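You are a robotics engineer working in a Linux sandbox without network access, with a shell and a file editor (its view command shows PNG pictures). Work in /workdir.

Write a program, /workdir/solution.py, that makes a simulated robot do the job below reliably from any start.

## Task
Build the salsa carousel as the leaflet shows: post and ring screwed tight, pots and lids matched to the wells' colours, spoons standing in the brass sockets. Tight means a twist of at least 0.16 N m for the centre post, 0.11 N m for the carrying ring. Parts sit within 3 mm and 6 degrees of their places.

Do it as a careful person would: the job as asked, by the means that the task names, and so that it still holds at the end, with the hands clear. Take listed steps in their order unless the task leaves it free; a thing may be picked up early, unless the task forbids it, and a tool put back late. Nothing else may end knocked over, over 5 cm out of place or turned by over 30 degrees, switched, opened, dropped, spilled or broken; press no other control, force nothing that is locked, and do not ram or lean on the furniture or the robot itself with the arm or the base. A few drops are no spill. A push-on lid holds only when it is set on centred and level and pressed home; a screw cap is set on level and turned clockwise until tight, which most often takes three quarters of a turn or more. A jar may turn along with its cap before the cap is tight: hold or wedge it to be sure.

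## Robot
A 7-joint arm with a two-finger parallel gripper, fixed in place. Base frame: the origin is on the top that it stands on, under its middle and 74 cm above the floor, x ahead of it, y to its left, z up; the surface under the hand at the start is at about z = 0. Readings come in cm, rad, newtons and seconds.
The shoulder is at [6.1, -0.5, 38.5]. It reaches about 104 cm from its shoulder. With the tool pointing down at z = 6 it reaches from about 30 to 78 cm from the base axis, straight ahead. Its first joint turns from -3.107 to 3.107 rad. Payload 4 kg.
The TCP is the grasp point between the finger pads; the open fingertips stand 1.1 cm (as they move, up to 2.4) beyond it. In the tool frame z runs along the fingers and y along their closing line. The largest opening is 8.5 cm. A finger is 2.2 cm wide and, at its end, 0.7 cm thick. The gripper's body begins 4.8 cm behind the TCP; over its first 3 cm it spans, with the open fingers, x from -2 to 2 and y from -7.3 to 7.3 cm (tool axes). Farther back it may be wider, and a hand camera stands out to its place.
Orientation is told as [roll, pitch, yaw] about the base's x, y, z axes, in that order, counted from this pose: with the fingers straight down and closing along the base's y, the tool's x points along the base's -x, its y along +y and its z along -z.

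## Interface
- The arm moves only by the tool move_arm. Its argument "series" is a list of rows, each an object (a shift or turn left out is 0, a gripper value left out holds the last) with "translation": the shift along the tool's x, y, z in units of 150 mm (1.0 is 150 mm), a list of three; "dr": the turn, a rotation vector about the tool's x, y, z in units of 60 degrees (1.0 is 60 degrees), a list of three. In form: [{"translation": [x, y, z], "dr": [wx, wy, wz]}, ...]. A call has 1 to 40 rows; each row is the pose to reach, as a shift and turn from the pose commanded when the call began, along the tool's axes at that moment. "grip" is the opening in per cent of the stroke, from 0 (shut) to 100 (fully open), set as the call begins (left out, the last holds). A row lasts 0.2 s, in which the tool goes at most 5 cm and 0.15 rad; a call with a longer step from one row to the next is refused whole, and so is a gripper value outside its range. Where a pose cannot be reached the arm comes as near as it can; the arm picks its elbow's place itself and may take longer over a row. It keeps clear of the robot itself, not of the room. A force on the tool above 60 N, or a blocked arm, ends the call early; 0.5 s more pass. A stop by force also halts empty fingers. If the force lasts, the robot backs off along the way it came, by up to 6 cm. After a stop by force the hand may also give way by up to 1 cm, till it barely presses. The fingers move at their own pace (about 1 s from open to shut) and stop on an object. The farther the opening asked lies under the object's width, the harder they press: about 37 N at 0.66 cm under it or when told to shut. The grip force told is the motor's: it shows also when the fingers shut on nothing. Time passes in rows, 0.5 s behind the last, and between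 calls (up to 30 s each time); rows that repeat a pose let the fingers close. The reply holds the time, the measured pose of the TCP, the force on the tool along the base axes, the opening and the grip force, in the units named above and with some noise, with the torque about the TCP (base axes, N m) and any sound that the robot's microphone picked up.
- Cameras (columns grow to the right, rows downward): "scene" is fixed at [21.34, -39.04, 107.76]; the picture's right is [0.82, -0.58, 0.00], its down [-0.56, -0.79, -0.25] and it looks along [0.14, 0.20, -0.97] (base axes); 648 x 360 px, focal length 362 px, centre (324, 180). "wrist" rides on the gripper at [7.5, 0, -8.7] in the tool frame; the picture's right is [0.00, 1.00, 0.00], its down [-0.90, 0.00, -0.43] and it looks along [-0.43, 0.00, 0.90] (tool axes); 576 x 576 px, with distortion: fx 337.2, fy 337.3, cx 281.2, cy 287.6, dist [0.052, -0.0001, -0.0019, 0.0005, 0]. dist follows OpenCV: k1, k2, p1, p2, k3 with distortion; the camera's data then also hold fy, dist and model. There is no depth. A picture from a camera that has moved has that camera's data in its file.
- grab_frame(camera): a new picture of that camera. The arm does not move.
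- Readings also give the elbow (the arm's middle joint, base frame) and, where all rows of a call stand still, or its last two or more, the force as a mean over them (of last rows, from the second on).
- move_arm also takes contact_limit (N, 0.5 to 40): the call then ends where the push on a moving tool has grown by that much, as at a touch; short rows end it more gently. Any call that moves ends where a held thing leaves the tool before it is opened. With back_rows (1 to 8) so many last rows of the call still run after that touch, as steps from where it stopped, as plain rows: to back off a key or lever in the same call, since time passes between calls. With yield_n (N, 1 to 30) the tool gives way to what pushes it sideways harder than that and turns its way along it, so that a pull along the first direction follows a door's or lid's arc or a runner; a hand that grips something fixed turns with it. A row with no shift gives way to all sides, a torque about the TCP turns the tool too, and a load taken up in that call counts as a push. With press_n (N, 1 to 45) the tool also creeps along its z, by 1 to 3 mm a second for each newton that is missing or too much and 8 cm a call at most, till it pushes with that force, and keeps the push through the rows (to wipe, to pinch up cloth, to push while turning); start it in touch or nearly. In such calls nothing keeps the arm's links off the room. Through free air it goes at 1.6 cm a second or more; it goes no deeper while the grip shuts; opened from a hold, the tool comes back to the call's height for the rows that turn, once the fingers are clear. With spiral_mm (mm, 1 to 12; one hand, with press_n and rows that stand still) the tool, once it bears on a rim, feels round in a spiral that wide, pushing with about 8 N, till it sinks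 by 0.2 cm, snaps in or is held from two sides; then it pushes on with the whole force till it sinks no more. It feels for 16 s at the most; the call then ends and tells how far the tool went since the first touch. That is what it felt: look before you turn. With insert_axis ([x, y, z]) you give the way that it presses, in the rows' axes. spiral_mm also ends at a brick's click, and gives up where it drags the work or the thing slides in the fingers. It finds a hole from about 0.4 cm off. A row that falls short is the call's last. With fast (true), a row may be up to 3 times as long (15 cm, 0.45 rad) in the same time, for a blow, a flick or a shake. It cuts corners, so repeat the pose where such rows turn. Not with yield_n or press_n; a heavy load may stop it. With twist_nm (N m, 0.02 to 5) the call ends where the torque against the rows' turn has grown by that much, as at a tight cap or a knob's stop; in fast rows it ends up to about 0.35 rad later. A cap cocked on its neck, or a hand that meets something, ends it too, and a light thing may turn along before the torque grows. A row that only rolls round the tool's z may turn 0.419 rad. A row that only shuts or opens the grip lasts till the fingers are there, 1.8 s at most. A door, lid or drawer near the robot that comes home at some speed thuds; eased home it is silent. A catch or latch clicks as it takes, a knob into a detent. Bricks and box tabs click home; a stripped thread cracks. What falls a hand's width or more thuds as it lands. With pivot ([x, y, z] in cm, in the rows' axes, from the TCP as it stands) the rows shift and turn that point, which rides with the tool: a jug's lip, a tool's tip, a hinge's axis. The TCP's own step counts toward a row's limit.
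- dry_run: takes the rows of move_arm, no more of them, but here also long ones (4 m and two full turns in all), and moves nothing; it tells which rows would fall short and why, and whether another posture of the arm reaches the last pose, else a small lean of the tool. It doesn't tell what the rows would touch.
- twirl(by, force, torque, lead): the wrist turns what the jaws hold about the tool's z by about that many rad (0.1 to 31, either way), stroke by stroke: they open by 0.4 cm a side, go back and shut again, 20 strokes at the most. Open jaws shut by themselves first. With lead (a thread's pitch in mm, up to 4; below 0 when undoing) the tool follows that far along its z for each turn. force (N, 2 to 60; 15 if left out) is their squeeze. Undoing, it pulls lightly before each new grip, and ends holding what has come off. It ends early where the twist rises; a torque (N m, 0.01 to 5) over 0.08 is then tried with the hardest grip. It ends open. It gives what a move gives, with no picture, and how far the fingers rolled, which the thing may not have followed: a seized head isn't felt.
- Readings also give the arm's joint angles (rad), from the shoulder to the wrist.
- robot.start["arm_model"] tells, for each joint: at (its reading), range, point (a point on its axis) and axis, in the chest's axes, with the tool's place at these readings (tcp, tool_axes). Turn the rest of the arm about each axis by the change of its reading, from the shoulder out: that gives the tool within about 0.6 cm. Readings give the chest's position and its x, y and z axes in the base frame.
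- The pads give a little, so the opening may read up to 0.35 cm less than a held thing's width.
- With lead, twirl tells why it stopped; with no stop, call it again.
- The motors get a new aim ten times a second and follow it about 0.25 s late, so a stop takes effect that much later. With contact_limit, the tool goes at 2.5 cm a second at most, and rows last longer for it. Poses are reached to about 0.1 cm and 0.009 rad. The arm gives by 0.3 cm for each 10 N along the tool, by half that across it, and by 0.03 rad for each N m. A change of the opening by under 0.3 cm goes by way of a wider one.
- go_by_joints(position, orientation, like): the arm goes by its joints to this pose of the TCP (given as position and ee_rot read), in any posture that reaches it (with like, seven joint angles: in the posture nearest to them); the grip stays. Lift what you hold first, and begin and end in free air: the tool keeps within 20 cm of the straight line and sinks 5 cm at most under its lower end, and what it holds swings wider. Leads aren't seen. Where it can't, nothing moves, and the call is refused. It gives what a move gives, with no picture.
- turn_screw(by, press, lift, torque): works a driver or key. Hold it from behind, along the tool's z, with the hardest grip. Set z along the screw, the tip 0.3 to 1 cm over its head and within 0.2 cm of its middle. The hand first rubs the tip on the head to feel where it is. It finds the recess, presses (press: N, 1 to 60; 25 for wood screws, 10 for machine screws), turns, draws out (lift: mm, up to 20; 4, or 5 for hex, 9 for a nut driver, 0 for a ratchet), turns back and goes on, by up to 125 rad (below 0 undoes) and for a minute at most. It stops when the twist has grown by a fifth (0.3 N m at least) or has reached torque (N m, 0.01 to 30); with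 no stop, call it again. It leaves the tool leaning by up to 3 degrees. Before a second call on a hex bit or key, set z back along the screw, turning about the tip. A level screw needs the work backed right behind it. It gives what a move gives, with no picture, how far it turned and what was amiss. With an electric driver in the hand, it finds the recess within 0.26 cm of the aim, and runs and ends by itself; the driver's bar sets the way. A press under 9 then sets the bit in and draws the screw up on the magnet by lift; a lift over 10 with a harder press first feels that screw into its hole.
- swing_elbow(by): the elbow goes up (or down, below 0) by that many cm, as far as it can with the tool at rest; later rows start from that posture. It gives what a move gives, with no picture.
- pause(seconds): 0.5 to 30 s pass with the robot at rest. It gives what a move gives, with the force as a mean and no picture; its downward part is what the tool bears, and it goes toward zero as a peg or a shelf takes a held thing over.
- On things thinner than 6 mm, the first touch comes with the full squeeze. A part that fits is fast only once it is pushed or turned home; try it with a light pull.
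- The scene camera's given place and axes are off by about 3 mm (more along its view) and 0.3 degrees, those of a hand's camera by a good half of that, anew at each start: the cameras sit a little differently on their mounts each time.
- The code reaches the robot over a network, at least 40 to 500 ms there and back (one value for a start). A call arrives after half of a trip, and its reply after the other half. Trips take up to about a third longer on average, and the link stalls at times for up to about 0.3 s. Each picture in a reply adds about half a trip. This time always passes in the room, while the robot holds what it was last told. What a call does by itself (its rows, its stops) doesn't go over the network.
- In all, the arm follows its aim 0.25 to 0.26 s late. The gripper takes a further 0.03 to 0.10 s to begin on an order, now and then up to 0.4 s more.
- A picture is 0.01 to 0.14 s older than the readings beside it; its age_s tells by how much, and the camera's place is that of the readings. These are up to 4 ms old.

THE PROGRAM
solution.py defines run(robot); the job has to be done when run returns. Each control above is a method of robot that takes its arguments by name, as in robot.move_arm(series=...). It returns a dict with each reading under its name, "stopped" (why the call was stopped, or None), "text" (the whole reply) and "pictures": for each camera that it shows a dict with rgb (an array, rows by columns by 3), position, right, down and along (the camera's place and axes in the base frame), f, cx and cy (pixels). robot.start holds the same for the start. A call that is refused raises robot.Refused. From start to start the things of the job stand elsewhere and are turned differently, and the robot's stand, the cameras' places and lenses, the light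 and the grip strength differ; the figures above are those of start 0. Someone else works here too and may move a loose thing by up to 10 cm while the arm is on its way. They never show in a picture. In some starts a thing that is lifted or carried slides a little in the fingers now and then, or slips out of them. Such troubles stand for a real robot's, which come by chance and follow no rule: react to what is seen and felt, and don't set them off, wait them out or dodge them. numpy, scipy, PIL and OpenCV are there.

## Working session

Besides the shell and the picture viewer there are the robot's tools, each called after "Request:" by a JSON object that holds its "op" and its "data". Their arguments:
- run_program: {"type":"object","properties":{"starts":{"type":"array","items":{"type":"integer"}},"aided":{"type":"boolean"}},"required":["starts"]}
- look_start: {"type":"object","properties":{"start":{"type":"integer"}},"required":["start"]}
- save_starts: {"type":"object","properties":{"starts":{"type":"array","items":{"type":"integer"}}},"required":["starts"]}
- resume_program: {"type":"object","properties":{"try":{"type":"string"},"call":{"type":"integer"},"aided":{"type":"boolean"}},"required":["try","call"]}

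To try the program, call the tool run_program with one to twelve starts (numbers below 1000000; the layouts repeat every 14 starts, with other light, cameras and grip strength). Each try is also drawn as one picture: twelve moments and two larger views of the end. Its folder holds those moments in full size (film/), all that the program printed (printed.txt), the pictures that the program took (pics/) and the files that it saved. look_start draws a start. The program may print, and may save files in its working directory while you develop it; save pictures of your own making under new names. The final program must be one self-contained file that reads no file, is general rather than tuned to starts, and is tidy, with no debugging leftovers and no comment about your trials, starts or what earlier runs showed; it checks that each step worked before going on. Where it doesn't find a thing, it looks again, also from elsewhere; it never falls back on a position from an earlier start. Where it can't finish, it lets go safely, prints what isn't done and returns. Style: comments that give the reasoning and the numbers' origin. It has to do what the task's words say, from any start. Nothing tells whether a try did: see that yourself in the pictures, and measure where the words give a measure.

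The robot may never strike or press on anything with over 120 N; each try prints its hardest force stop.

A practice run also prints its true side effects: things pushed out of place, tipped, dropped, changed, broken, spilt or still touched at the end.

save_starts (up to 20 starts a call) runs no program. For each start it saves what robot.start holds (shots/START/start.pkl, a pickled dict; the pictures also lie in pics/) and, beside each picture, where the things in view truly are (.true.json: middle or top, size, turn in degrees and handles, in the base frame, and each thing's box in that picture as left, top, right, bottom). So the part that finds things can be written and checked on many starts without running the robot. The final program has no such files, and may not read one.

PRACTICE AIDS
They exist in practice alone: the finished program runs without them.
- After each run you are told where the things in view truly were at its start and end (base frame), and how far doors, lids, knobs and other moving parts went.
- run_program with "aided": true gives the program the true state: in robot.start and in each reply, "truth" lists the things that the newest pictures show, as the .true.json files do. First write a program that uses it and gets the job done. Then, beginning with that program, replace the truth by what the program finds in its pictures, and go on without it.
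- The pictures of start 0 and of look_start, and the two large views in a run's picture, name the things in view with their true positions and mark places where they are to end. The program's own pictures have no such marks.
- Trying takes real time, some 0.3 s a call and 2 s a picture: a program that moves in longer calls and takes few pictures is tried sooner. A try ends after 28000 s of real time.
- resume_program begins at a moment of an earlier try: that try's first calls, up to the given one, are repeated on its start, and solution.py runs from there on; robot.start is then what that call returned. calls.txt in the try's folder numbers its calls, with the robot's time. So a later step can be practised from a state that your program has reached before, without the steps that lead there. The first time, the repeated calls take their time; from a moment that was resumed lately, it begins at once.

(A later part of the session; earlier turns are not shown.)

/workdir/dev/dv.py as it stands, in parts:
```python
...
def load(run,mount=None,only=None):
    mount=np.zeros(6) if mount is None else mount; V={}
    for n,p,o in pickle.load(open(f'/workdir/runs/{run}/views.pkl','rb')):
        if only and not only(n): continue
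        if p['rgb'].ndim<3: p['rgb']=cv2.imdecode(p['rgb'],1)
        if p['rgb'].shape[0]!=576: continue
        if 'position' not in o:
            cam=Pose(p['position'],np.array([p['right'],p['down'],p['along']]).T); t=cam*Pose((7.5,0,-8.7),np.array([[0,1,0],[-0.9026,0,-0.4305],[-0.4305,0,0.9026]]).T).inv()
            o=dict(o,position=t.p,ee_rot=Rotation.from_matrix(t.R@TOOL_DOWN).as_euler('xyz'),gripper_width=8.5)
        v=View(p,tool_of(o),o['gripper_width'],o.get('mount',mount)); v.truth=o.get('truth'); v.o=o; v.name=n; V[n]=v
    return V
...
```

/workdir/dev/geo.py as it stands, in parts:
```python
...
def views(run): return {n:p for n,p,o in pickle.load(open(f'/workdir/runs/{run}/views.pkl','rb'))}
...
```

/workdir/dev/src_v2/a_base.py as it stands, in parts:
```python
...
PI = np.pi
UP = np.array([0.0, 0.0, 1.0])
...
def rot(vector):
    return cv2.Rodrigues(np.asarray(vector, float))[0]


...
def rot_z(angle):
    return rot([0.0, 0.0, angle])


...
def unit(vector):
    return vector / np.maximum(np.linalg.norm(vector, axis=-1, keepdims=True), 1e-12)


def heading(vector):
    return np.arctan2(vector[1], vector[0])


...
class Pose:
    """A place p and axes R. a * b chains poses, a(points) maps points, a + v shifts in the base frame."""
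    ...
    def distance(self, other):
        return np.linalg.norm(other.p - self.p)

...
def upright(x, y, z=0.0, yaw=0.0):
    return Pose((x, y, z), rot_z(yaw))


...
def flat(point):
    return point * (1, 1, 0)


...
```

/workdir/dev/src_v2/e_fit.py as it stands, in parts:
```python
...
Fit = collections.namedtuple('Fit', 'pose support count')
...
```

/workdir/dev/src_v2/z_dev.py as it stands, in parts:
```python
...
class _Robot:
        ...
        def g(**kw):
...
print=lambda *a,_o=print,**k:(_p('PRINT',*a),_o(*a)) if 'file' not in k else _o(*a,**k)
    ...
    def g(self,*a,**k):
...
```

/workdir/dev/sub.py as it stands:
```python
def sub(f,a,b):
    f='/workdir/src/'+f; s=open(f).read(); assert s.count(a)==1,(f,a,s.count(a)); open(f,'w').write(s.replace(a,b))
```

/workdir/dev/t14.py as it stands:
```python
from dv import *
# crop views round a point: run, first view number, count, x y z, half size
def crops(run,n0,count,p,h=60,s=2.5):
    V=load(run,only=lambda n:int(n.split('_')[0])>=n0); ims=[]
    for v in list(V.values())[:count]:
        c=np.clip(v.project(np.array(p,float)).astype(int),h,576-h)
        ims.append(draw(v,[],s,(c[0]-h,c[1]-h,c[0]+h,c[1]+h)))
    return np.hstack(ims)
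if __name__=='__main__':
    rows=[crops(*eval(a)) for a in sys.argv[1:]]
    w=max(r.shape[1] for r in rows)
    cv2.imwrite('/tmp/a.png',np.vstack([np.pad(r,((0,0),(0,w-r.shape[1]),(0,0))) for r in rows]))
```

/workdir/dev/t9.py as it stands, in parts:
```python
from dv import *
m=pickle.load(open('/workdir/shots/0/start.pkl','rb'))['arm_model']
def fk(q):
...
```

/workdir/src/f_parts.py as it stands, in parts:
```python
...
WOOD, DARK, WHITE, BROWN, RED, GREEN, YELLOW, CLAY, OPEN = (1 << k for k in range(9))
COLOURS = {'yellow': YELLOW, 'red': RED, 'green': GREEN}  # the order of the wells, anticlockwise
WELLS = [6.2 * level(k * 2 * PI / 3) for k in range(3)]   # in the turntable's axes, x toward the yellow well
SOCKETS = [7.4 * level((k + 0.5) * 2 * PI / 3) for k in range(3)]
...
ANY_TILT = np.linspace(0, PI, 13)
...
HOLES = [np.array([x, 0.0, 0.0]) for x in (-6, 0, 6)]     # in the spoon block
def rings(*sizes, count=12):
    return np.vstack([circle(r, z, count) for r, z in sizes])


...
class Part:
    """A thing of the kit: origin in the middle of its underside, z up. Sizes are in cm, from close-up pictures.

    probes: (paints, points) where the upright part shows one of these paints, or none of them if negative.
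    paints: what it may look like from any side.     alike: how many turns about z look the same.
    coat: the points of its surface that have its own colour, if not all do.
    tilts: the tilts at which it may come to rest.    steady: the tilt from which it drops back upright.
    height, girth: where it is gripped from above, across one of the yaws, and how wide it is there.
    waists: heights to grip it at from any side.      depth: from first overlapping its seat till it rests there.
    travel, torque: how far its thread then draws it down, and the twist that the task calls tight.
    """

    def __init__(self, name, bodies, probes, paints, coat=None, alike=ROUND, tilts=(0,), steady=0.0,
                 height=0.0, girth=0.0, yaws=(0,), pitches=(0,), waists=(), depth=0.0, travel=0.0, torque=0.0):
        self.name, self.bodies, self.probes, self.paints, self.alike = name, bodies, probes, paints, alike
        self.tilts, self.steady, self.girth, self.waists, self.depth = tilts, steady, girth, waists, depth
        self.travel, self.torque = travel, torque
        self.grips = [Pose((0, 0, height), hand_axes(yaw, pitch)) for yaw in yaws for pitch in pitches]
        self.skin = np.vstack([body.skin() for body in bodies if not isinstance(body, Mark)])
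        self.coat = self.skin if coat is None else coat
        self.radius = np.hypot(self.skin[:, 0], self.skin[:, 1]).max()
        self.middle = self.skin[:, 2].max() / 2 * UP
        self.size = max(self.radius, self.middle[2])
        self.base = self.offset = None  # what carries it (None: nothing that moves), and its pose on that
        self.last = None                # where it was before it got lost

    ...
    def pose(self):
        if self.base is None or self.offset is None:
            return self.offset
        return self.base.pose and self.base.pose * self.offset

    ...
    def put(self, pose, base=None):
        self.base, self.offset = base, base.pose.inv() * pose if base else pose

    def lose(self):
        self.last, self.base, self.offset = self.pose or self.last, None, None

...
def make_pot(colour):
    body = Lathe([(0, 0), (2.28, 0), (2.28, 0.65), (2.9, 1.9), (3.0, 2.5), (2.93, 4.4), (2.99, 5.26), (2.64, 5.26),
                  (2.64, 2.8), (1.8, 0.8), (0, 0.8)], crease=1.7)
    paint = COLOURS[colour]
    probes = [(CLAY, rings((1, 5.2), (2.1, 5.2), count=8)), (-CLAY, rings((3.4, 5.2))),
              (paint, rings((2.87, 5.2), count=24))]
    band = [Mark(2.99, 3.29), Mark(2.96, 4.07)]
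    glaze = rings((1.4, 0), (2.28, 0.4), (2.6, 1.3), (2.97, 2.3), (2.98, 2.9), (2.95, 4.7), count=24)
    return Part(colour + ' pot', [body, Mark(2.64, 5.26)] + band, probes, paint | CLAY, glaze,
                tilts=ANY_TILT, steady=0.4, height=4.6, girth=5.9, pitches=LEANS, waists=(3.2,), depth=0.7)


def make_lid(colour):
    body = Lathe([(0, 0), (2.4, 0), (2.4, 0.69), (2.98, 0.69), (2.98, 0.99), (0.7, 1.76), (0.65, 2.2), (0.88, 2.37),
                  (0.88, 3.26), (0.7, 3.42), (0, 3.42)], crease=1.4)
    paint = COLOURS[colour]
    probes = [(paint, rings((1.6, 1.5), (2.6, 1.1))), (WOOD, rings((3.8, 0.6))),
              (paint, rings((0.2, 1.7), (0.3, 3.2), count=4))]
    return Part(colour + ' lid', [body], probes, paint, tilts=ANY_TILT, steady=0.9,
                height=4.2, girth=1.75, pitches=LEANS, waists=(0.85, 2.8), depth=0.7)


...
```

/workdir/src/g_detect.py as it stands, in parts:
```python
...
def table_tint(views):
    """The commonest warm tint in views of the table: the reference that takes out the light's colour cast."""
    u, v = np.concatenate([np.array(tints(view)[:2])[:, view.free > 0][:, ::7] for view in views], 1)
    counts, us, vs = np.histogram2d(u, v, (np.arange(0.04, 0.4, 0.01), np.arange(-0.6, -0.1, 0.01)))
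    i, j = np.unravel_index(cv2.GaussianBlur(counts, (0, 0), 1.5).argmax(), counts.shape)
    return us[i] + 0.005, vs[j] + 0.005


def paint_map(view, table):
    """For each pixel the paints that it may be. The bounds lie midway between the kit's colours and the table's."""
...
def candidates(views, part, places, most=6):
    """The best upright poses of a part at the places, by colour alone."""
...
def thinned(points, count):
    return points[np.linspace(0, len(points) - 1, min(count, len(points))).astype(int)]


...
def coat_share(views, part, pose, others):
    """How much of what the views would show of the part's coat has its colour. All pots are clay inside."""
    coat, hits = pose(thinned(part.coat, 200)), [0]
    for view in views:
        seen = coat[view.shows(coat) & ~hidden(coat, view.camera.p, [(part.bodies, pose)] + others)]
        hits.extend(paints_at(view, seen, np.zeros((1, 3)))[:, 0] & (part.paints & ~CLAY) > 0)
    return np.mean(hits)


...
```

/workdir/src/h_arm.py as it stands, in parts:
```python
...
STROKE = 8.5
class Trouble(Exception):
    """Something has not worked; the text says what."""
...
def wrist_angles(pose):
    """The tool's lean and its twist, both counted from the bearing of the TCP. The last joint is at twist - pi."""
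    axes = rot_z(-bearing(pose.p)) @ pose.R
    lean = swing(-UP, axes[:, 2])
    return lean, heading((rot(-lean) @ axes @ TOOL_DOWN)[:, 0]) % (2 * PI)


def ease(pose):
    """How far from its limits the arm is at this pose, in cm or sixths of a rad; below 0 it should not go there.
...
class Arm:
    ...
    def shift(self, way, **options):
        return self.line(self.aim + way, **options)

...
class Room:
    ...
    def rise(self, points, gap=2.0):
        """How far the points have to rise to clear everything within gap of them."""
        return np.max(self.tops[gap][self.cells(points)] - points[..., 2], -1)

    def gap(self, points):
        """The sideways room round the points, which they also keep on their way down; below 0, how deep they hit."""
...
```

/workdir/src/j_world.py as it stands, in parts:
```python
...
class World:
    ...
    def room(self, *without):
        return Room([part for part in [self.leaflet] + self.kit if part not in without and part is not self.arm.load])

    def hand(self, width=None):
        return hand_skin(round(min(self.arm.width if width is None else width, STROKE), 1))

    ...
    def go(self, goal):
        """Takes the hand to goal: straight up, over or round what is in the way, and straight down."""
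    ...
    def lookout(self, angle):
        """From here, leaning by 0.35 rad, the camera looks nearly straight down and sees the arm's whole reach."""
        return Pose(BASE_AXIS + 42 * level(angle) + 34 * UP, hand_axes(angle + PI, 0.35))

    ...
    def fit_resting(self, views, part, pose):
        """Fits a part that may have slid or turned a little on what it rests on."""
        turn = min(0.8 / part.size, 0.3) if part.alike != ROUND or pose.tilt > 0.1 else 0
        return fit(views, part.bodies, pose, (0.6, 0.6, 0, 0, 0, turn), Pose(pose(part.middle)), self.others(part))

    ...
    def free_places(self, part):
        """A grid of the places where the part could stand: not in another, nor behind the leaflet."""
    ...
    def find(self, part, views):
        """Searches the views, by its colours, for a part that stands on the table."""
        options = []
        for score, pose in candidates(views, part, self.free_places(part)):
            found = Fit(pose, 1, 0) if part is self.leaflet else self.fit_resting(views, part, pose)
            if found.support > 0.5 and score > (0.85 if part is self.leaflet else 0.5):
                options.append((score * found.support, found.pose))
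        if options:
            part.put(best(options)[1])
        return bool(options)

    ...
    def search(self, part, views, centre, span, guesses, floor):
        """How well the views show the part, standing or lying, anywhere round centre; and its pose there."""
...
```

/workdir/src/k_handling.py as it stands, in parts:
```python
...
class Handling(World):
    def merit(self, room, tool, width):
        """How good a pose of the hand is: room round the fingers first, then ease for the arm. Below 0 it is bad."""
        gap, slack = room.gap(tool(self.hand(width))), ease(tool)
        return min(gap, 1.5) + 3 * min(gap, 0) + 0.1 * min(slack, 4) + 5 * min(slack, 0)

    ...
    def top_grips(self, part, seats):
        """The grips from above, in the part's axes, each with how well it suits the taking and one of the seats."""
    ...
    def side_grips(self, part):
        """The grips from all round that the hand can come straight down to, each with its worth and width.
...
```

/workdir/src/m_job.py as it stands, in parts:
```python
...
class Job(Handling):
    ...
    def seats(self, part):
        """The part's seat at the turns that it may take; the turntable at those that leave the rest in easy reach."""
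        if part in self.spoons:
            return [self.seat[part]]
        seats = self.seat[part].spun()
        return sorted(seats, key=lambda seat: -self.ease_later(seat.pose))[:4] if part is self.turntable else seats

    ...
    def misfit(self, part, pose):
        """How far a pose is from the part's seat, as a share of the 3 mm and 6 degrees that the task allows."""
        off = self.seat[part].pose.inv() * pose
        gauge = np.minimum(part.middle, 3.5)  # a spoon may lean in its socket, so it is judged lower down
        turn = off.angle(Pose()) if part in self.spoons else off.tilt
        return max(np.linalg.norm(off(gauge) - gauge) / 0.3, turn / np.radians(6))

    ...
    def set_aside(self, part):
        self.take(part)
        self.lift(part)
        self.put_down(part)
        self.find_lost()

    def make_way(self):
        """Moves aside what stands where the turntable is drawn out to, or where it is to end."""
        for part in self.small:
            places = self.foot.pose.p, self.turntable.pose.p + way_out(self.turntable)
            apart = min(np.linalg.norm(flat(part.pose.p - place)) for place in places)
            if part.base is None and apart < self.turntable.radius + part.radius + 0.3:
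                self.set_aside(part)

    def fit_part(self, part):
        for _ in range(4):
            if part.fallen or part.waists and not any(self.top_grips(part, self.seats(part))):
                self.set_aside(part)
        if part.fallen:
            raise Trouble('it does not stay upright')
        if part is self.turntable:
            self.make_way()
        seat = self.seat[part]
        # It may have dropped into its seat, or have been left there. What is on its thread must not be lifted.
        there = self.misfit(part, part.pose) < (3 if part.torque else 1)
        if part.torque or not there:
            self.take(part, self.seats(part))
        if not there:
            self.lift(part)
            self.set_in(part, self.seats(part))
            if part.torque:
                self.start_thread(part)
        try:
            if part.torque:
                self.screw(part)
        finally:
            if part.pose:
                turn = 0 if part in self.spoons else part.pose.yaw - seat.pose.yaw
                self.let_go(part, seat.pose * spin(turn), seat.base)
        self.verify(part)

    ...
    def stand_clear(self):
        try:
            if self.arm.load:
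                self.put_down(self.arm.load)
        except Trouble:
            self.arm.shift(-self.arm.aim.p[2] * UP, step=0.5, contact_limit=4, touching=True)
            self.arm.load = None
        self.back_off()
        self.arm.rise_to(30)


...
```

```bash
cd /workdir/dev; cat t13.py; python - <<'E'
from dv import *
V=load('019_start33')
print(list(V))
v=list(V.values())[20]
for t in v.truth: print(t)
E
```

```text
from dv import *
import re
mk={'bearing':make_bearing,'turntable':make_turntable,'post':make_post,'ring':make_ring,'pot':lambda:make_pot('red'),'lid':lambda:make_lid('red'),'spoon':lambda:make_spoon(1)}
KEY={'bearing':'bearing ring','turntable':'turntable','post':'centre post','ring':'carrying ring','pot':'salsa pot','lid':'pot lid','spoon':'salsa spoon'}
PARTS={k:f() for k,f in mk.items()}
def pose_of(k,t):
    mid=np.array([0,0,5.4]) if k=='spoon' else PARTS[k].middle
    return upright(*(t['centre']-mid),np.radians(t['yaw'])+{'turntable':PI/2,'spoon':-PI/2}.get(k,0))
res=collections.defaultdict(list)
for r in sorted(glob.glob('/workdir/runs/018_*'))[int(sys.argv[1])::2]:
    V=load(os.path.basename(r),only=lambda n:'verify' in n)
    G=collections.defaultdict(list)
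    for n,v in V.items(): G[n.split('_')[2]].append(v)
    for name,vs in G.items():
        k=[k for k in mk if k in name][0]; part=PARTS[k]
        if k not in('bearing','ring','pot','lid'): continue
        v=vs[0]; t=min((t for t in v.truth if t['name']==KEY[k]),key=lambda t:np.linalg.norm(t['centre'][:2]-v.tool.p[:2]))
        P=pose_of(k,t); others=[(PARTS[j].bodies,pose_of(j,u)) for j in mk for u in v.truth if u['name']==KEY[j] and u is not t]
        if k=='bearing': others.append((make_foot().bodies,Pose(flat(P.p))))
        for tag,w in (('1',vs[:1]),('4',vs[1:5])):
            if not w: continue
            row=[]
            for Q in (P,P+(0,0,-0.5),(P*Pose(R=rot([0.14,0,0])))+(0,0,-0.3),(P*Pose(R=rot([0,0.14,0])))+(0,0,-0.3)):
                fr=fit_freely(w,part,Q,others); lv=fit(w,part.bodies,Q,(0.6,0.6,0,0,0,0.3*(k=='ring')),Pose(Q(part.middle)),others)
                row+=[fr.support-lv.support,lv.pose.distance(Q)]
            res[k+tag].append(row)
for k,a in res.items():
    a=np.array(a); print(k.ljust(9),len(a),'true: diff max %.2f mean %.2f d max %.2f'%(a[:,0].max(),a[:,0].mean(),a[:,1].max()),*['| diff min %.2f mean %.2f d mean %.2f'%(a[:,j].min(),a[:,j].mean(),a[:,j+1].mean()) for j in (2,4,6)])
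['5_survey_', '7_survey_', '9_survey_', '11_survey_', '15_survey_', '18_survey_', '21_survey_', '27_take_bearingring', '30_take_bearingring', '36_set_in_bearingring', '45_verify_bearingring', '48_verify_bearingring', '50_verify_bearingring', '52_verify_bearingring', '54_verify_bearingring', '59_take_turntable', '62_take_turntable', '71_set_in_turntable', '78_verify_turntable', '83_take_centrepost', '86_take_centrepost', '93_set_in_centrepost', '188_verify_centrepost', '194_take_carryingring', '197_take_carryingring', '202_set_in_carryingring', '286_verify_carryingring', '290_take_yellowpot', '293_take_yellowpot', '298_locate_yellowpot', '300_locate_yellowpot', '302_locate_yellowpot', '304_locate_yellowpot', '306_locate_yellowpot', '310_take_yellowpot', '313_take_yellowpot', '328_locate_yellowpot', '330_locate_yellowpot', '332_locate_yellowpot', '334_locate_yellowpot', '337_locate_yellowpot', '339_locate_yellowpot', '341_locate_yellowpot', '343_locate_yellowpot', '346_locate_yellowpot', '348_locate_yellowpot', '350_locate_yellowpot', '352_locate_yellowpot', '356_locate_yellowpot', '358_locate_yellowpot', '360_locate_yellowpot', '362_locate_yellowpot', '364_locate_yellowpot', '366_locate_yellowpot', '368_locate_yellowpot', '370_locate_yellowpot', '373_locate_yellowpot', '375_locate_yellowpot', '377_locate_yellowpot', '379_locate_yellowpot', '383_locate_yellowpot', '388_recover_', '393_recover_', '398_recover_', '403_recover_', '408_recover_', '413_recover_', '418_recover_']
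{'name': 'carousel foot', 'centre': [29.0, 24.6, 3.9], 'size': [16.0, 16.0, 7.8], 'yaw': 3.0, 'tilt': 0, 'foot_top_z': [0.0, 7.8]}
{'name': 'bearing ring', 'centre': [28.9, 24.5, 2.3], 'size': [4.8, 4.8, 1.0], 'yaw': -172.0, 'tilt': 0, 'foot_top_z': [1.8, 2.8]}
{'name': 'turntable', 'centre': [29.0, 24.6, 4.7], 'size': [19.4, 19.4, 3.8], 'yaw': -44.0, 'tilt': 0, 'foot_top_z': [2.8, 6.6]}
{'name': 'salsa pot', 'centre': [50.8, 6.9, 2.6], 'size': [6.0, 5.8, 5.2], 'yaw': 99.0, 'tilt': 0, 'foot_top_z': [0.0, 5.2]}
{'name': 'pot lid', 'centre': [68.9, 29.4, 1.7], 'size': [6.0, 6.0, 3.4], 'yaw': 79.0, 'tilt': 0, 'foot_top_z': [0.0, 3.4]}
{'name': 'salsa spoon', 'centre': [52.2, 38.0, 6.0], 'size': [2.8, 1.0, 10.8], 'yaw': 17.0, 'tilt': 0, 'foot_top_z': [0.6, 11.4]}
{'name': 'salsa pot', 'centre': [54.4, 20.5, 2.6], 'size': [6.0, 5.8, 5.2], 'yaw': 104.0, 'tilt': 0, 'foot_top_z': [0.0, 5.2]}
{'name': 'pot lid', 'centre': [42.6, 23.2, 1.7], 'size': [6.0, 6.0, 3.4], 'yaw': 88.0, 'tilt': 0, 'foot_top_z': [0.0, 3.4]}
{'name': 'salsa spoon', 'centre': [58.0, 39.7, 6.0], 'size': [2.8, 1.0, 10.8], 'yaw': 17.0, 'tilt': 0, 'foot_top_z': [0.6, 11.4]}
{'name': 'salsa pot', 'centre': [36.7, 10.0, 2.6], 'size': [6.0, 5.8, 5.2], 'yaw': 80.0, 'tilt': 0, 'foot_top_z': [0.0, 5.2]}
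{'name': 'pot lid', 'centre': [52.1, 29.6, 1.7], 'size': [6.0, 6.0, 3.4], 'yaw': 109.0, 'tilt': 0, 'foot_top_z': [0.0, 3.4]}
{'name': 'salsa spoon', 'centre': [63.7, 41.4, 6.0], 'size': [2.8, 1.0, 10.8], 'yaw': 17.0, 'tilt': 0, 'foot_top_z': [0.6, 11.4]}
{'name': 'centre post', 'centre': [26.2, 38.2, 4.8], 'size': [3.0, 3.0, 9.5], 'yaw': 59.0, 'tilt': 0, 'foot_top_z': [0.0, 9.5]}
{'name': 'carrying ring', 'centre': [45.8, 37.8, 2.7], 'size': [4.2, 2.2, 5.4], 'yaw': -21.0, 'tilt': 0, 'foot_top_z': [0.0, 5.4]}
{'name': 'salsa carousel leaflet', 'centre': [23.7, 55.7, 13.3], 'size': [42.0, 19.3, 26.5], 'yaw': 0.0, 'tilt': 0, 'foot_top_z': [0.0, 26.5]}
{'name': 'spoon block', 'centre': [58.0, 39.7, 1.5], 'size': [16.0, 3.6, 3.0], 'yaw': 17.0, 'tilt': 0, 'foot_top_z': [0.0, 3.0]}
```

```bash
cd /workdir/dev; cat > st.py <<'E'
from dv import *
KEY=lambda p:{'foot':'carousel foot','leaflet':'salsa carousel leaflet'}.get(p.name) or ('salsa pot' if p.name.endswith('pot') else 'pot lid' if p.name.endswith('lid') else 'salsa spoon' if p.name[-1].isdigit() else p.name)
class Fake:
    Refused=RuntimeError
    def __init__(s): s.start=pickle.load(open('/workdir/shots/0/start.pkl','rb'))
def pose_of(part,t):
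    mid=np.array([0,0,5.4]) if KEY(part)=='salsa spoon' else part.middle
    return upright(*(t['centre']-mid),np.radians(t['yaw'])+{'turntable':PI/2,'salsa spoon':-PI/2}.get(KEY(part),0))
def surveyed(run,V=None):
    V=V or load(run,only=lambda n:'survey' in n or 'take_bear' in n)
    job=Job(Fake()); sv=[v for n,v in V.items() if 'survey' in n]
    mount=[v for n,v in V.items() if 'survey' not in n][0].mount
    for v in sv: v.mount=mount
    job.tint=table_tint(sv[:4])
    for v in V.values(): v.paints=paint_map(v,job.tint)
    for p in [job.leaflet]+job.laid_out: assert job.find(p,sv),p.name
    job.bench=cv2.convexHull(np.float32(np.vstack([[0,0]]+[p.pose(p.skin)[:,:2] for p in job.laid_out])))
    for spoon,hole in zip(job.spoons,HOLES): spoon.base,spoon.offset=job.block,upright(*hole[:2],0.6,PI/2)
    return job
def state(run,n):
    V=load(run); job=surveyed(run,V)
    for name,v in V.items():
        if int(name.split('_')[0])>n: break
        tag=name.split('_')[-1]
        for t in v.truth or []:
            ps=[p for p in job.kit if KEY(p)==t['name']]
            if not ps: continue
            P=pose_of(ps[0],t); p=min(ps,key=lambda p:p.pose.distance(P))
            if p.pose.distance(P)<0.7 and p is not job.turntable: continue
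            if len(ps)>1: p=next((q for q in ps if q.name.replace(' ','')==tag),p)
            p.put(P)
    if job.turntable.pose.distance(job.foot.pose)<3.2: job.turntable.put(job.turntable.pose,job.foot)
    return job,V
def after(V,n,k=4): return [v for name,v in V.items() if int(name.split('_')[0])>=n][:k]
def named(job,name): return next(p for p in job.kit if p.name==name)
E
cat > t15.py <<'E'
from st import *
import time
for run,n,name,c in (('019_start33',328,'yellow pot',(42.2,22.5)),('019_start33',346,'yellow pot',(45.4,30.4)),('019_start37',None,'yellow pot',(41.2,20.3)),('019_start34',None,'red lid',(25.5,27)),('019_start36',None,'red lid',(48.9,39)),('019_start29',None,'carrying ring',(38.2,29.3))):
    if n is None:
        names=[x[0] for x in pickle.load(open(f'/workdir/runs/{run}/views.pkl','rb'))]
        n=int(next(x for x in names if 'locate_'+name.replace(' ','') in x).split('_')[0])
    job,V=state(run,n-1); part=named(job,name); part.lose(); t=time.time()
    w,P=job.search(part,after(V,n),np.array(c+(0,)),14,[],0)
    print(run,n,name,'%.2f'%w,P(part.middle).round(2),np.degrees(P.tilt).round(),'%.0fs'%(time.time()-t))
    part.put(P); t=time.time()
    G=sorted(job.side_grips(part),key=lambda g:-g[0])
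    print('  grips',len(G),'%.1fs'%(time.time()-t),[(round(g[0],1),round(g[2],1),(P*g[1]).p.round(1).tolist(),round(np.degrees(PI-(P*g[1]).tilt))) for g in G[:3]])
E
OMP_NUM_THREADS=1 python t15.py
```

```text
019_start33 328 yellow pot 0.78 [45.35 30.55  3.12] 69.0 12s
  grips 41 0.2s [(np.float64(-3.2), np.float64(6.0), [45.2, 31.2, 4.0], 14), (np.float64(-3.3), np.float64(6.0), [45.2, 31.2, 4.0], 14), (np.float64(-3.9), np.float64(6.0), [45.3, 31.1, 4.0], 0)]
019_start33 346 yellow pot 0.81 [45.36 30.49  3.11] 70.0 13s
  grips 43 0.1s [(np.float64(-3.3), np.float64(6.0), [45.3, 31.2, 4.0], 14), (np.float64(-3.4), np.float64(6.0), [45.3, 31.2, 4.0], 14), (np.float64(-3.9), np.float64(6.0), [45.3, 31.0, 4.0], 0)]
019_start37 302 yellow pot 0.74 [40.52 14.57  3.02] 90.0 12s
  grips 34 0.2s [(np.float64(-5.1), np.float64(6.0), [40.2, 13.9, 3.7], 14), (np.float64(-5.2), np.float64(6.0), [40.2, 13.9, 3.7], 14), (np.float64(-5.9), np.float64(6.0), [40.3, 14.0, 3.7], 0)]
019_start34 505 red lid 0.93 [25.37 26.54 10.52] 1.0 12s
  grips 49 0.3s [(-2.0, np.float64(6.0), [25.3, 26.7, 11.1], 14), (np.float64(-2.0), np.float64(6.0), [25.2, 26.6, 11.1], 14), (np.float64(-2.1), np.float64(6.0), [25.2, 26.5, 11.1], 14)]Traceback (most recent call last):
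  File "/workdir/dev/t15.py", line 7, in <module>
    job,V=state(run,n-1); part=named(job,name); part.lose(); t=time.time()
          ~~~~~^^^^^^^^^
  File "/workdir/dev/st.py", line 21, in state
    V=load(run); job=surveyed(run,V)
                     ~~~~~~~~^^^^^^^
  File "/workdir/dev/st.py", line 16, in surveyed
    for p in [job.leaflet]+job.laid_out: assert job.find(p,sv),p.name
                                                ~~~~~~~~^^^^^^
AssertionError: turntable
```

```bash
cd /workdir/dev; grep -v '^  c ' ../runs/019_start36/log.txt | head -24 | cut -c1-200; cat > /tmp/t.py <<'E'
import sys; sys.path.insert(0,'/workdir/dev')
from st import *
V=load('019_start36',only=lambda n:'survey' in n or 'take_bear' in n); print(list(V))
job=Job(Fake()); sv=[v for n,v in V.items() if 'survey' in n]
mount=[v for n,v in V.items() if 'survey' not in n][0].mount
for v in sv: v.mount=mount
job.tint=table_tint(sv[:4])
for v in V.values(): v.paints=paint_map(v,job.tint)
for p in [job.leaflet,job.foot]: job.find(p,sv); print(p.pose.p,p.pose.yaw)
for s,P in candidates(sv,job.turntable,job.free_places(job.turntable)):
    f=job.fit_resting(sv,job.turntable,P); print(s,P.p,P.yaw,f.support,f.count,f.pose.p)
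E
OMP_NUM_THREADS=1 python /tmp/t.py
```

```text
PRINT plan B
SURVEY 
  find leaflet True   [29.5,46.6,0.0] err [0.1,-9.2,0.2] yaw -1.0 tilt 0.0/0 BIG  
  find foot True 0.89/398  [29.6,23.67,0.0] err [0.2,-0.13,0.0] tilt 0.0/0  
  calibrate   0.97/62 0.99/214 0.99/214 (14 fits)     [-0.1646,-0.0834,-0.0975,-0.001,-0.0011,-0.0009]
  find turntable True 0.87/1223  [2.36,31.96,0.0] err [0.06,-0.04,0.03] yaw 0.2 tilt 0.0/0  
  find spoon block True 0.71/831 0.20/637 0.30/1114  [46.96,37.69,0.0] err [0.06,0.09,0.0] yaw 0.7 tilt 0.0/0  
  find yellow pot True 0.78/699  [41.96,8.75,0.0] err [0.06,-0.05,0.03] tilt 0.0/0  
  find red pot True 0.72/767  [54.27,14.46,0.0] err [0.07,-0.04,0.03] tilt 0.0/0  
  find green pot True 0.74/463  [64.01,17.86,0.0] err [0.01,-0.04,0.03] tilt 0.0/0  
  find yellow lid True 0.80/316 0.32/336  [59.01,27.88,0.0] err [0.11,0.08,0.01] tilt 0.0/0  
  find red lid True 0.79/282 0.25/307 0.27/295  [64.1,37.95,0.0] err [0.1,0.05,0.01] tilt 0.0/0  
  find green lid True 0.76/411  [46.01,27.02,0.0] err [0.11,0.02,0.01] tilt 0.0/0  
  find bearing ring True 0.80/299 0.22/236  [19.08,38.6,0.0] err [0.08,0.0,0.0] tilt 0.0/0  
  find carrying ring True 0.83/494 0.35/407 0.24/373  [33.25,37.68,0.0] err [0.05,0.08,-0.04] yaw -0.2 tilt 0.0/0  
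  find centre post True 0.80/429 0.80/429 0.23/220 (6 fits)  [27.86,41.81,0.0] err [0.06,0.01,-0.03] tilt 0.0/0  
  calibrate   0.97/62 1.00/28 0.87/105 (168 fits)     [-0.1694,-0.0473,-0.0975,0.0007,-0.001,-0.0006]
TAKE bearing ring
  confirm bearing ring  0.79/89  [19.05,38.57,0.0] err [0.05,-0.03,0.0] tilt 0.0/0  
  confirm bearing ring  0.82/91  [19.04,38.54,0.0] err [0.04,-0.06,0.0] tilt 0.0/0  
LIFT bearing ring
SET_IN bearing ring
  measure_held bearing ring False 0.91/69  [29.51,24.06,10.83] err [0.01,-0.04,0.03] tilt 0.3/0 hand [0.02,0.05,2.42][-0.0,-0.0,-1.0] 
  confirm foot  0.95/159  [29.46,23.8,0.0] err [0.06,-0.0,0.0] tilt 0.0/0  
['6_survey_', '8_survey_', '10_survey_', '12_survey_', '16_survey_', '19_survey_', '22_survey_', '27_take_bearingring', '30_take_bearingring']
[29.5 46.6  0. ] 0.0
[29.44989441 23.81107679  0.        ] 0.0
0.8303822615945867 [ 3. 32.  0.] 1.7555958946531196 0.46239015678078876 1273.6187992000766 [ 2.80637241 32.03961128  0.        ]
```

```bash
cd /workdir/dev; python - <<'E'
from sub import sub
sub('j_world.py','''            found = Fit(pose, 1, 0) if part is self.leaflet else self.fit_resting(views, part, pose)
''','''            found = Fit(pose, 1, 0)
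            for _ in range(0 if part is self.leaflet else 2):  # colours may place it farther off than one fit reaches
                found = self.fit_resting(views, part, found.pose)
''')
E
OMP_NUM_THREADS=1 python t15.py | tail -4
```

```text
019_start36 518 red lid 0.47 [47.06 42.93  1.9 ] 129.0 13s
  grips 2 0.2s [(np.float64(-12.9), np.float64(5.8), [47.4, 42.5, 3.2], 14), (np.float64(-13.6), np.float64(5.0), [47.4, 42.6, 3.3], 14)]
019_start29 364 carrying ring 0.90 [39.94 35.07  0.87] 102.0 18s
  grips 3 0.2s [(np.float64(-12.0), np.float64(3.7), [38.6, 33.6, 2.6], 14), (np.float64(-12.1), np.float64(4.7), [40.1, 35.3, 2.5], 14), (np.float64(-18.5), np.float64(5.4), [40.2, 34.9, 2.2], 0)]
```

```bash
cd /workdir/dev; python t14.py "'019_start36',518,4,(47,42.9,1.9),70,2.2" "'019_start29',364,4,(39.9,35,0.9),110,1.4" "'019_start33',328,4,(45.3,30.5,3),90,1.7"
```

```text
(no output)
```

View /tmp/a.png

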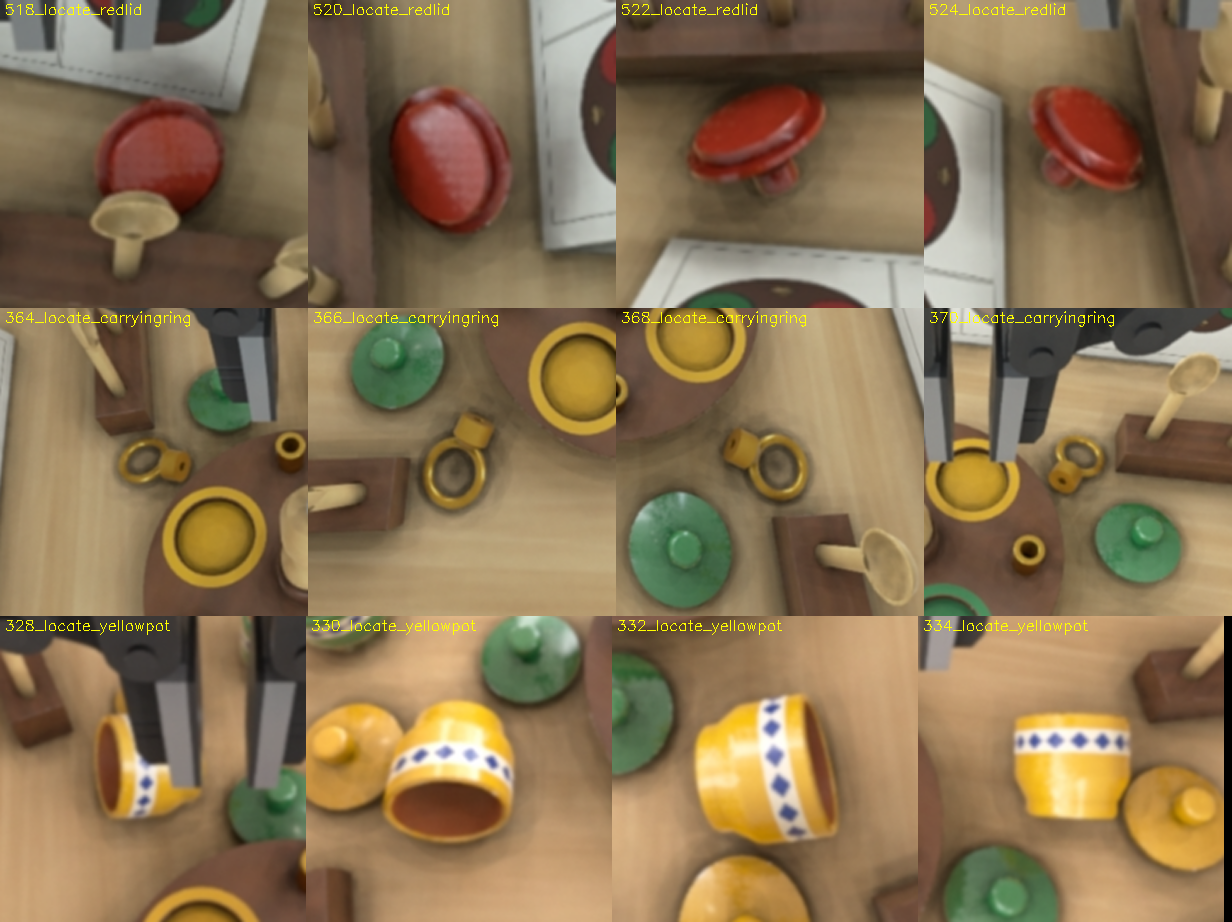

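```bash
cd /workdir/dev; python - <<'E'
from sub import sub
sub('f_parts.py',"coat: the points of its surface that have its own colour, if not all do.","coat: (paints, points) that tell it from others of its shape, if not all of its surface does.")
sub('f_parts.py',"self.coat = self.skin if coat is None else coat","self.coat = coat or (paints, self.skin)")
sub('f_parts.py',"probes, paint | CLAY, glaze,","probes, paint | CLAY, (GLAZES[colour], outside),")
sub('f_parts.py',"    glaze = rings(","    outside = rings(")
sub('f_parts.py',"[body], probes, paint, tilts=ANY_TILT","[body], probes, GLAZES[colour], tilts=ANY_TILT")
sub('f_parts.py',"WELLS = [6.2","GLAZES = dict(COLOURS, red=RED | CLAY)                     # in the shade, red glaze looks like clay\nWELLS = [6.2")
sub('g_detect.py','''    coat, hits = pose(thinned(part.coat, 200)), [0]''','''    paints, coat, hits = part.coat[0], pose(thinned(part.coat[1], 200)), [0]''')
sub('g_detect.py',"& (part.paints & ~CLAY) > 0)","& paints > 0)")
E
OMP_NUM_THREADS=1 python t15.py | cut -c1-100
```

```text
019_start33 328 yellow pot 0.78 [45.35 30.55  3.12] 69.0 12s
  grips 41 0.2s [(np.float64(-3.2), np.float64(6.0), [45.2, 31.2, 4.0], 14), (np.float64(-3.3), np.f
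019_start33 346 yellow pot 0.81 [45.36 30.49  3.11] 70.0 13s
  grips 43 0.1s [(np.float64(-3.3), np.float64(6.0), [45.3, 31.2, 4.0], 14), (np.float64(-3.4), np.f
019_start37 302 yellow pot 0.74 [40.52 14.57  3.02] 90.0 12s
  grips 34 0.2s [(np.float64(-5.1), np.float64(6.0), [40.2, 13.9, 3.7], 14), (np.float64(-5.2), np.f
019_start34 505 red lid 0.93 [25.37 26.54 10.52] 1.0 12s
  grips 49 0.3s [(-2.0, np.float64(6.0), [25.3, 26.7, 11.1], 14), (np.float64(-2.0), np.float64(6.0)
019_start36 518 red lid 0.78 [47.04 42.91  1.91] 129.0 13s
  grips 3 0.2s [(np.float64(-12.4), np.float64(5.8), [47.4, 42.5, 3.2], 14), (np.float64(-13.6), np.
019_start29 364 carrying ring 0.90 [39.94 35.07  0.87] 102.0 17s
  grips 3 0.2s [(np.float64(-12.0), np.float64(3.7), [38.6, 33.6, 2.6], 14), (np.float64(-12.1), np.
```

```bash
cd /workdir/dev; python - <<'E'
from sub import sub
sub('m_job.py','''    def fit_part(self, part):
        for _ in range(4):
            if part.fallen or part.waists and not any(self.top_grips(part, self.seats(part))):
                self.set_aside(part)
        if part.fallen:
            raise Trouble('it does not stay upright')
        if part is self.turntable:
            self.make_way()
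        seat = self.seat[part]
        # It may have dropped into its seat, or have been left there. What is on its thread must not be lifted.
        there = self.misfit(part, part.pose) < (3 if part.torque else 1)
''','''    def in_seat(self, part):
        """It may have dropped into its seat, or have been left there. What is on its thread must not be lifted."""
        return self.misfit(part, part.pose) < (3 if part.torque else 1)

    def stand_up(self, part):
        """Moves and rights a part till it can be gripped from above."""
        for _ in range(5):
            if self.in_seat(part) or not part.fallen and any(self.top_grips(part, self.seats(part))):
                return
            self.set_aside(part)
        raise Trouble('it does not stay upright')

    def fit_part(self, part):
        if part is self.turntable:
            self.make_way()
        else:
            self.stand_up(part)
        seat, there = self.seat[part], self.in_seat(part)
''')
E
cat > t16.py <<'E'
# kinematic benchmark of the stand-up chain for fallen parts
from st import *
import time,copy
RUNS=sorted(os.path.basename(r) for r in glob.glob('/workdir/runs/018_*'))
def layouts():
    f='/workdir/dev/layouts.pkl'
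    if not os.path.exists(f):
        L={}
        for r in RUNS:
            job=surveyed(r); L[r]=dict(bench=job.bench,poses={p.name:(p.pose.p,p.pose.R) for p in [job.leaflet]+job.laid_out})
        pickle.dump(L,open(f,'wb'))
    return pickle.load(open(f,'rb'))
class KArm(Arm):
    def rows(s,poses,touching=False,**o):
        s.worst=min([s.worst]+[ease(p) for p in poses])
        if 'contact_limit' in o and touching and s.load: 
            s.aim=s.pose=poses[-1]+1.5*UP; return False
        s.aim=s.pose=poses[-1]; s.joints=[0,0,0,0,0,1,wrist_angles(s.pose)[1]-PI]
        if 'grip' in o: s.width=max(o['grip']*STROKE/100,s.girth if o['grip']==0 else 0)
        return True
    def raise_elbow(s): pass
    def untangle(s): pass
REST={'centre post':PI/2,'carrying ring':1.78,'pot':PI/2,'lid':2.26,'spoon':PI/2}
def kind(p): return next((k for k in REST if k in p.name),None)
def lying(part,xy,way,tilt,turn=0):
    R=rot_z(way)@rot([0,tilt,0])@rot_z(turn); P=Pose((0,0,0),R); P+=np.r_[xy[:2],0]-flat(P(part.middle))-P(part.skin)[:,2].min()*UP; return P
class KJob(Job):
    def look(s,pose=None):
        if pose: s.go(pose)
    def stays(s,part): return True
    def confirm(s,*a): pass
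    def measure_held(s,*a): return False
    def lower(s,part,home): s.arm.shift((home-s.arm.aim.p[2])*UP); return True
    def approach(s,part,grip,back):
        G=[g for g in s.G if g[1] is grip][0]; s.arm.girth=G[2]; s.log.append('%.0f/m%.1f'%(np.degrees(part.pose.tilt),s.merit(s.room(part),part.pose*grip,G[2]+1.2)))
        return Job.approach(s,part,grip,back)
    def side_grips(s,part): s.G=list(Job.side_grips(s,part)); return s.G
    def find_lost(s):
        for p in s.kit:
            if p.offset is None:
                P=p.last; ax=P.R[:,2]; t=0 if P.tilt<p.steady else REST[kind(p)]
                p.put(lying(p,P(p.middle),heading(ax) if t else 0,t,0 if t else P.yaw))
def make(L,upto):
    job=KJob(Fake()); job.arm.__class__=KArm; job.arm.worst=9; job.bench=L['bench']; job.log=[]
    for p in [job.leaflet]+job.laid_out: p.put(Pose(*L['poses'][p.name]))
    for spoon,hole in zip(job.spoons,HOLES): spoon.base,spoon.offset=job.block,upright(*hole[:2],0.6,PI/2)
    for p in job.seat:
        if p.name==upto: break
        s=job.seats(p)[0]; p.put(s.pose,s.base)
    job.arm.aim=job.arm.pose=job.lookout(job.ahead)
    return job
if __name__=='__main__':
    rng=np.random.default_rng(0); N=int(sys.argv[1])
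    for name in sys.argv[2:]:
        res=collections.Counter(); ex=[]; t=time.time()
        for r,L in layouts().items():
            for k in range(N):
                job=make(L,name); part=named(job,name); room=job.room(part); o=part.pose.p; way=unit(flat(job.seat[part].pose.p-o))
                for _ in range(300):
                    P=lying(part,o+way*rng.uniform(0,8)+rng.normal(0,3.5,3),rng.uniform(0,2*PI),REST[kind(part)])
                    if room.rise(P(part.skin),0.25)<0.01: break
                part.put(P)
                try: job.stand_up(part); out='ok%d'%len(job.log)
                except Trouble as e: out=str(e)[:22]
                res[out]+=1
                if not out.startswith('ok') or job.arm.worst<-0.5 or any('m-' in x for x in job.log): ex.append((r[9:],P(part.middle).round().tolist()[:2],round(np.degrees(heading(P.R[:,2]))),out,job.log,round(job.arm.worst,1)))
        print(name,dict(res),'%.0fs'%(time.time()-t))
        for e in ex[:14]: print('   ',*e)
E
export OMP_NUM_THREADS=1; python -c "
from t16 import *
layouts()"; (python t16.py 3 'centre post' 'carrying ring' > /tmp/o1.txt 2>&1 & python t16.py 2 'spoon 1' 'spoon 3' 'red pot' 'yellow lid' > /tmp/o2.txt 2>&1; wait); cat /tmp/o1.txt /tmp/o2.txt
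```

```text
centre post {'ok2': 7, 'ok3': 4, 'it does not stay uprig': 23, 'there is no room for t': 2} 112s
    15 [32.0, 43.0] 19 ok2 ['90/m0.7', '90/m1.0'] -3.2
    15 [32.0, 40.0] 180 it does not stay uprig ['90/m0.9', '90/m1.9', '90/m1.9', '90/m1.9', '90/m1.9'] 2.8
    15 [37.0, 36.0] 149 there is no room for t [] 9
    18 [34.0, 38.0] -32 it does not stay uprig ['90/m0.3', '90/m1.9', '90/m1.9', '90/m1.9', '90/m1.9'] -2.8
    18 [21.0, 40.0] 111 it does not stay uprig ['90/m1.6', '90/m1.9', '90/m1.9', '90/m1.9', '90/m1.9'] 0.9
    18 [28.0, 41.0] -177 it does not stay uprig ['90/m1.3', '90/m1.6', '90/m1.6', '90/m1.6', '90/m1.6'] -3.4
    19 [23.0, 39.0] -31 it does not stay uprig ['90/m0.4', '90/m1.1', '90/m1.2', '90/m1.2', '90/m1.2'] 1.8
    19 [32.0, 38.0] -2 it does not stay uprig ['90/m0.4', '90/m0.9', '90/m0.9', '90/m0.9', '90/m0.9'] 2.6
    19 [24.0, 42.0] 153 it does not stay uprig ['90/m1.1', '90/m1.1', '90/m0.5', '90/m1.4', '90/m0.9'] 2.4
    20 [12.0, 26.0] 171 it does not stay uprig ['90/m0.5', '90/m1.9', '90/m1.9', '90/m1.9', '90/m1.9'] 2.1
    20 [19.0, 23.0] 92 there is no room for t [] 9
    20 [17.0, 27.0] 62 ok3 ['90/m0.7', '90/m0.9', '90/m1.9'] -1.0
    22 [31.0, 41.0] 40 ok2 ['90/m0.9', '90/m1.6'] -4.1
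    22 [27.0, 42.0] -149 it does not stay uprig ['90/m1.9', '90/m1.7', '90/m1.7', '90/m1.7', '90/m1.7'] 0.9
carrying ring {'it does not stay uprig': 31, 'ok2': 4, 'ok1': 1} 114s
    14 [49.0, -2.0] -158 it does not stay uprig ['102/m1.9', '102/m1.6', '102/m1.6', '102/m1.6', '102/m1.6'] 1.1
    14 [49.0, -5.0] 138 it does not stay uprig ['102/m1.1', '102/m1.6', '102/m1.6', '102/m1.6', '102/m1.6'] 1.1
    14 [51.0, 1.0] 179 it does not stay uprig ['102/m1.9', '102/m1.6', '102/m1.6', '102/m1.6', '102/m1.6'] 1.1
    15 [39.0, 39.0] -161 it does not stay uprig ['102/m1.9', '102/m1.6', '102/m1.6', '102/m1.6', '102/m1.6'] 0.7
    15 [31.0, 39.0] 34 it does not stay uprig ['102/m1.4', '102/m1.1', '102/m1.6', '102/m1.6', '102/m1.6'] 0.7
    15 [33.0, 40.0] 25 it does not stay uprig ['102/m1.5', '102/m1.6', '102/m-0.0', '102/m0.7', '102/m0.7'] -0.2
    16 [36.0, 37.0] -44 it does not stay uprig ['102/m0.7', '102/m1.5', '102/m1.6', '102/m1.6', '102/m1.6'] 0.5
    16 [39.0, 36.0] -158 it does not stay uprig ['102/m1.9', '102/m1.6', '102/m1.6', '102/m1.6', '102/m1.6'] 0.5
    16 [42.0, 36.0] 33 it does not stay uprig ['102/m1.9', '102/m1.6', '102/m1.6', '102/m1.6', '102/m1.6'] 0.5
    18 [34.0, 40.0] 88 it does not stay uprig ['102/m1.5', '102/m0.6', '102/m0.6', '102/m0.6', '102/m0.6'] 0.4
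    18 [38.0, 41.0] -47 it does not stay uprig ['102/m1.1', '102/m0.6', '102/m0.6', '102/m0.6', '102/m0.6'] 0.7
    18 [38.0, 44.0] -48 it does not stay uprig ['102/m1.4', '102/m0.6', '102/m0.3', '102/m0.3', '102/m0.3'] 0.7
    19 [47.0, 36.0] 178 it does not stay uprig ['102/m1.9', '102/m1.9', '102/m1.9', '102/m1.9', '102/m1.9'] 6.6
    19 [41.0, 39.0] 139 it does not stay uprig ['102/m1.9', '102/m1.9', '102/m1.1', '102/m1.8', '102/m1.8'] 2.4
spoon 1 {'ok2': 18, 'ok1': 6} 55s
    14 [70.0, -6.0] -23 ok2 ['90/m-0.3', '90/m1.8'] 2.5
spoon 3 {'ok2': 20, 'ok1': 4} 60s
    23 [56.0, 32.0] 128 ok1 ['90/m-0.0'] 2.8
red pot {'ok2': 8, 'ok1': 15, 'it does not stay uprig': 1} 35s
    14 [41.0, -28.0] 121 ok2 ['90/m1.9', '90/m1.9'] -0.7
    14 [41.0, -24.0] 80 ok2 ['90/m1.9', '90/m1.9'] -0.7
    15 [49.0, 17.0] 85 ok1 ['90/m1.9'] -0.5
    16 [46.0, 12.0] 11 ok1 ['90/m1.4'] -1.0
    16 [42.0, 9.0] 59 ok1 ['90/m1.8'] -1.0
    19 [43.0, 4.0] -9 ok1 ['90/m1.8'] -1.2
    19 [42.0, 8.0] 15 ok1 ['90/m0.8'] -2.9
    22 [53.0, 13.0] 122 ok1 ['90/m1.7'] -0.6
    22 [59.0, 11.0] -14 ok2 ['90/m1.4', '90/m1.9'] -0.6
    23 [54.0, 24.0] 50 ok1 ['90/m1.2'] -1.1
    23 [56.0, 24.0] -174 ok2 ['90/m1.9', '90/m1.8'] -1.1
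    24 [45.0, 8.0] -155 it does not stay uprig ['90/m1.9', '90/m1.9', '90/m1.9', '90/m1.9', '90/m1.9'] 6.1
    24 [47.0, 18.0] 32 ok1 ['90/m1.9'] -3.2
    26 [47.0, 18.0] 84 ok1 ['90/m1.9'] -0.9
yellow lid {'ok2': 20, 'ok1': 4} 47s
    24 [57.0, 34.0] 59 ok2 ['129/m-0.0', '129/m1.8'] -0.3
```

```bash
cd /workdir/dev; cat > /tmp/t.py <<'E'
import sys; sys.path.insert(0,'/workdir/dev')
from t16 import *
L=layouts()['018_start19']
for name,xy,way in (('centre post',(32,38),0),('carrying ring',(47,34),3.1)):
    job=make(L,name); part=named(job,name); part.put(lying(part,np.array(xy),way,REST[kind(part)]))
    for k in range(3):
        G=sorted(job.side_grips(part),key=lambda g:-g[0]); P=part.pose
        print(name,P(part.middle).round(1),round(heading(P.R[:,2]),2),P.tilt,len(G))
        for g in G[:5]:
            T=P*g[1]; print('   %.1f girth %.1f'%(g[0],g[2]),g[1].p.round(1),'lean %.2f slant %.2f ease %.1f gap %.1f'%(PI-T.tilt,PI-g[1].tilt,ease(T),job.room(part).gap(T(job.hand(g[2]+1.2)))))
        job.set_aside(part)
E
python /tmp/t.py
```

```text
centre post [32.  38.   1.5] 0.0 1.5707963267948966 16
   -5.1 girth 2.8 [-1.2  0.   6.6] lean 0.25 slant 1.32 ease 10.2 gap 0.2
   -5.2 girth 2.8 [-1.2  0.   6.6] lean 0.25 slant 1.32 ease 2.6 gap 0.2
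   -8.6 girth 2.8 [-1.3  0.   4.6] lean 0.50 slant 1.07 ease 4.3 gap -0.2
   -9.4 girth 2.8 [-1.3  0.   6.9] lean 0.50 slant 1.07 ease 4.6 gap -0.3
   -10.2 girth 3.6 [-1.2  0.2  6.8] lean 0.50 slant 1.11 ease 4.1 gap 0.5
centre post [45.  14.   1.5] 1.05 1.5707963267948966 37
   -4.1 girth 2.8 [-1.3 -0.   6.9] lean 0.50 slant 1.07 ease 4.5 gap 0.5
   -4.5 girth 2.8 [-1.2  0.   6.6] lean 0.25 slant 1.32 ease 11.8 gap 2.0
   -4.6 girth 2.8 [-1.2  0.   6.6] lean 0.25 slant 1.32 ease 1.1 gap 2.0
   -5.6 girth 2.8 [-1.1 -0.   6.3] lean 0.00 slant 1.57 ease 11.8 gap 1.0
   -5.7 girth 2.8 [-1.1  0.   6.3] lean 0.00 slant 1.57 ease 1.1 gap 1.0
centre post [47.  15.   1.5] 0.52 1.5707963267948966 59
   -4.2 girth 2.8 [-1.3  0.   6.9] lean 0.50 slant 1.07 ease 4.0 gap 0.2
   -4.7 girth 2.8 [-1.2  0.   6.6] lean 0.25 slant 1.32 ease 14.9 gap 1.0
   -5.7 girth 2.8 [-1.1  0.   6.3] lean 0.00 slant 1.57 ease 14.8 gap 0.8
   -6.0 girth 2.8 [-1.2  0.   4.3] lean 0.25 slant 1.32 ease 14.8 gap 0.5
   -6.7 girth 2.6 [-1.2  0.   4. ] lean 0.00 slant 1.57 ease 14.8 gap 0.8
carrying ring [47.  34.   2.1] 3.1 1.78 24
   -5.3 girth 0.6 [-1.2  0.   3.4] lean 0.25 slant 1.53 ease 11.4 gap 1.5
   -5.4 girth 0.6 [-1.2  0.   3.4] lean 0.25 slant 1.53 ease 1.5 gap 2.0
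   -6.2 girth 2.1 [-2.3  0.   0.8] lean 0.50 slant 1.28 ease 0.6 gap 0.2
   -6.2 girth 2.1 [-2.3  0.   0.8] lean 0.50 slant 1.28 ease 0.6 gap 0.2
   -6.3 girth 0.6 [-1.2  0.   3.1] lean 0.00 slant 1.78 ease 1.5 gap 2.0
carrying ring [46.  17.   2.1] 1.79 1.78 74
   -5.0 girth 2.1 [-1.   0.   1.4] lean 0.80 slant 0.98 ease 4.7 gap 0.2
   -5.3 girth 0.6 [-1.2  0.   3.4] lean 0.25 slant 1.53 ease 5.2 gap 2.0
   -5.3 girth 0.6 [-1.2  0.   3.4] lean 0.25 slant 1.53 ease 7.6 gap 2.0
   -6.0 girth 2.1 [-1.1 -0.   1. ] lean 0.50 slant 1.28 ease 2.7 gap 0.5
   -6.2 girth 0.6 [-1.2  0.   3.1] lean 0.00 slant 1.78 ease 5.2 gap 1.5
carrying ring [46.  16.   2.1] 1.53 1.78 70
   -5.5 girth 0.6 [-1.2  0.   3.4] lean 0.25 slant 1.53 ease 9.1 gap 1.0
   -5.6 girth 0.6 [-1.2  0.   3.4] lean 0.25 slant 1.53 ease 3.8 gap 1.0
   -5.7 girth 2.1 [-1.1  0.   1. ] lean 0.50 slant 1.28 ease 3.3 gap 1.0
   -6.2 girth 0.6 [-1.2  0.   3.1] lean 0.00 slant 1.78 ease 9.0 gap 1.5
   -6.2 girth 0.6 [-1.2  0.   3.1] lean 0.00 slant 1.78 ease 3.8 gap 1.5
```

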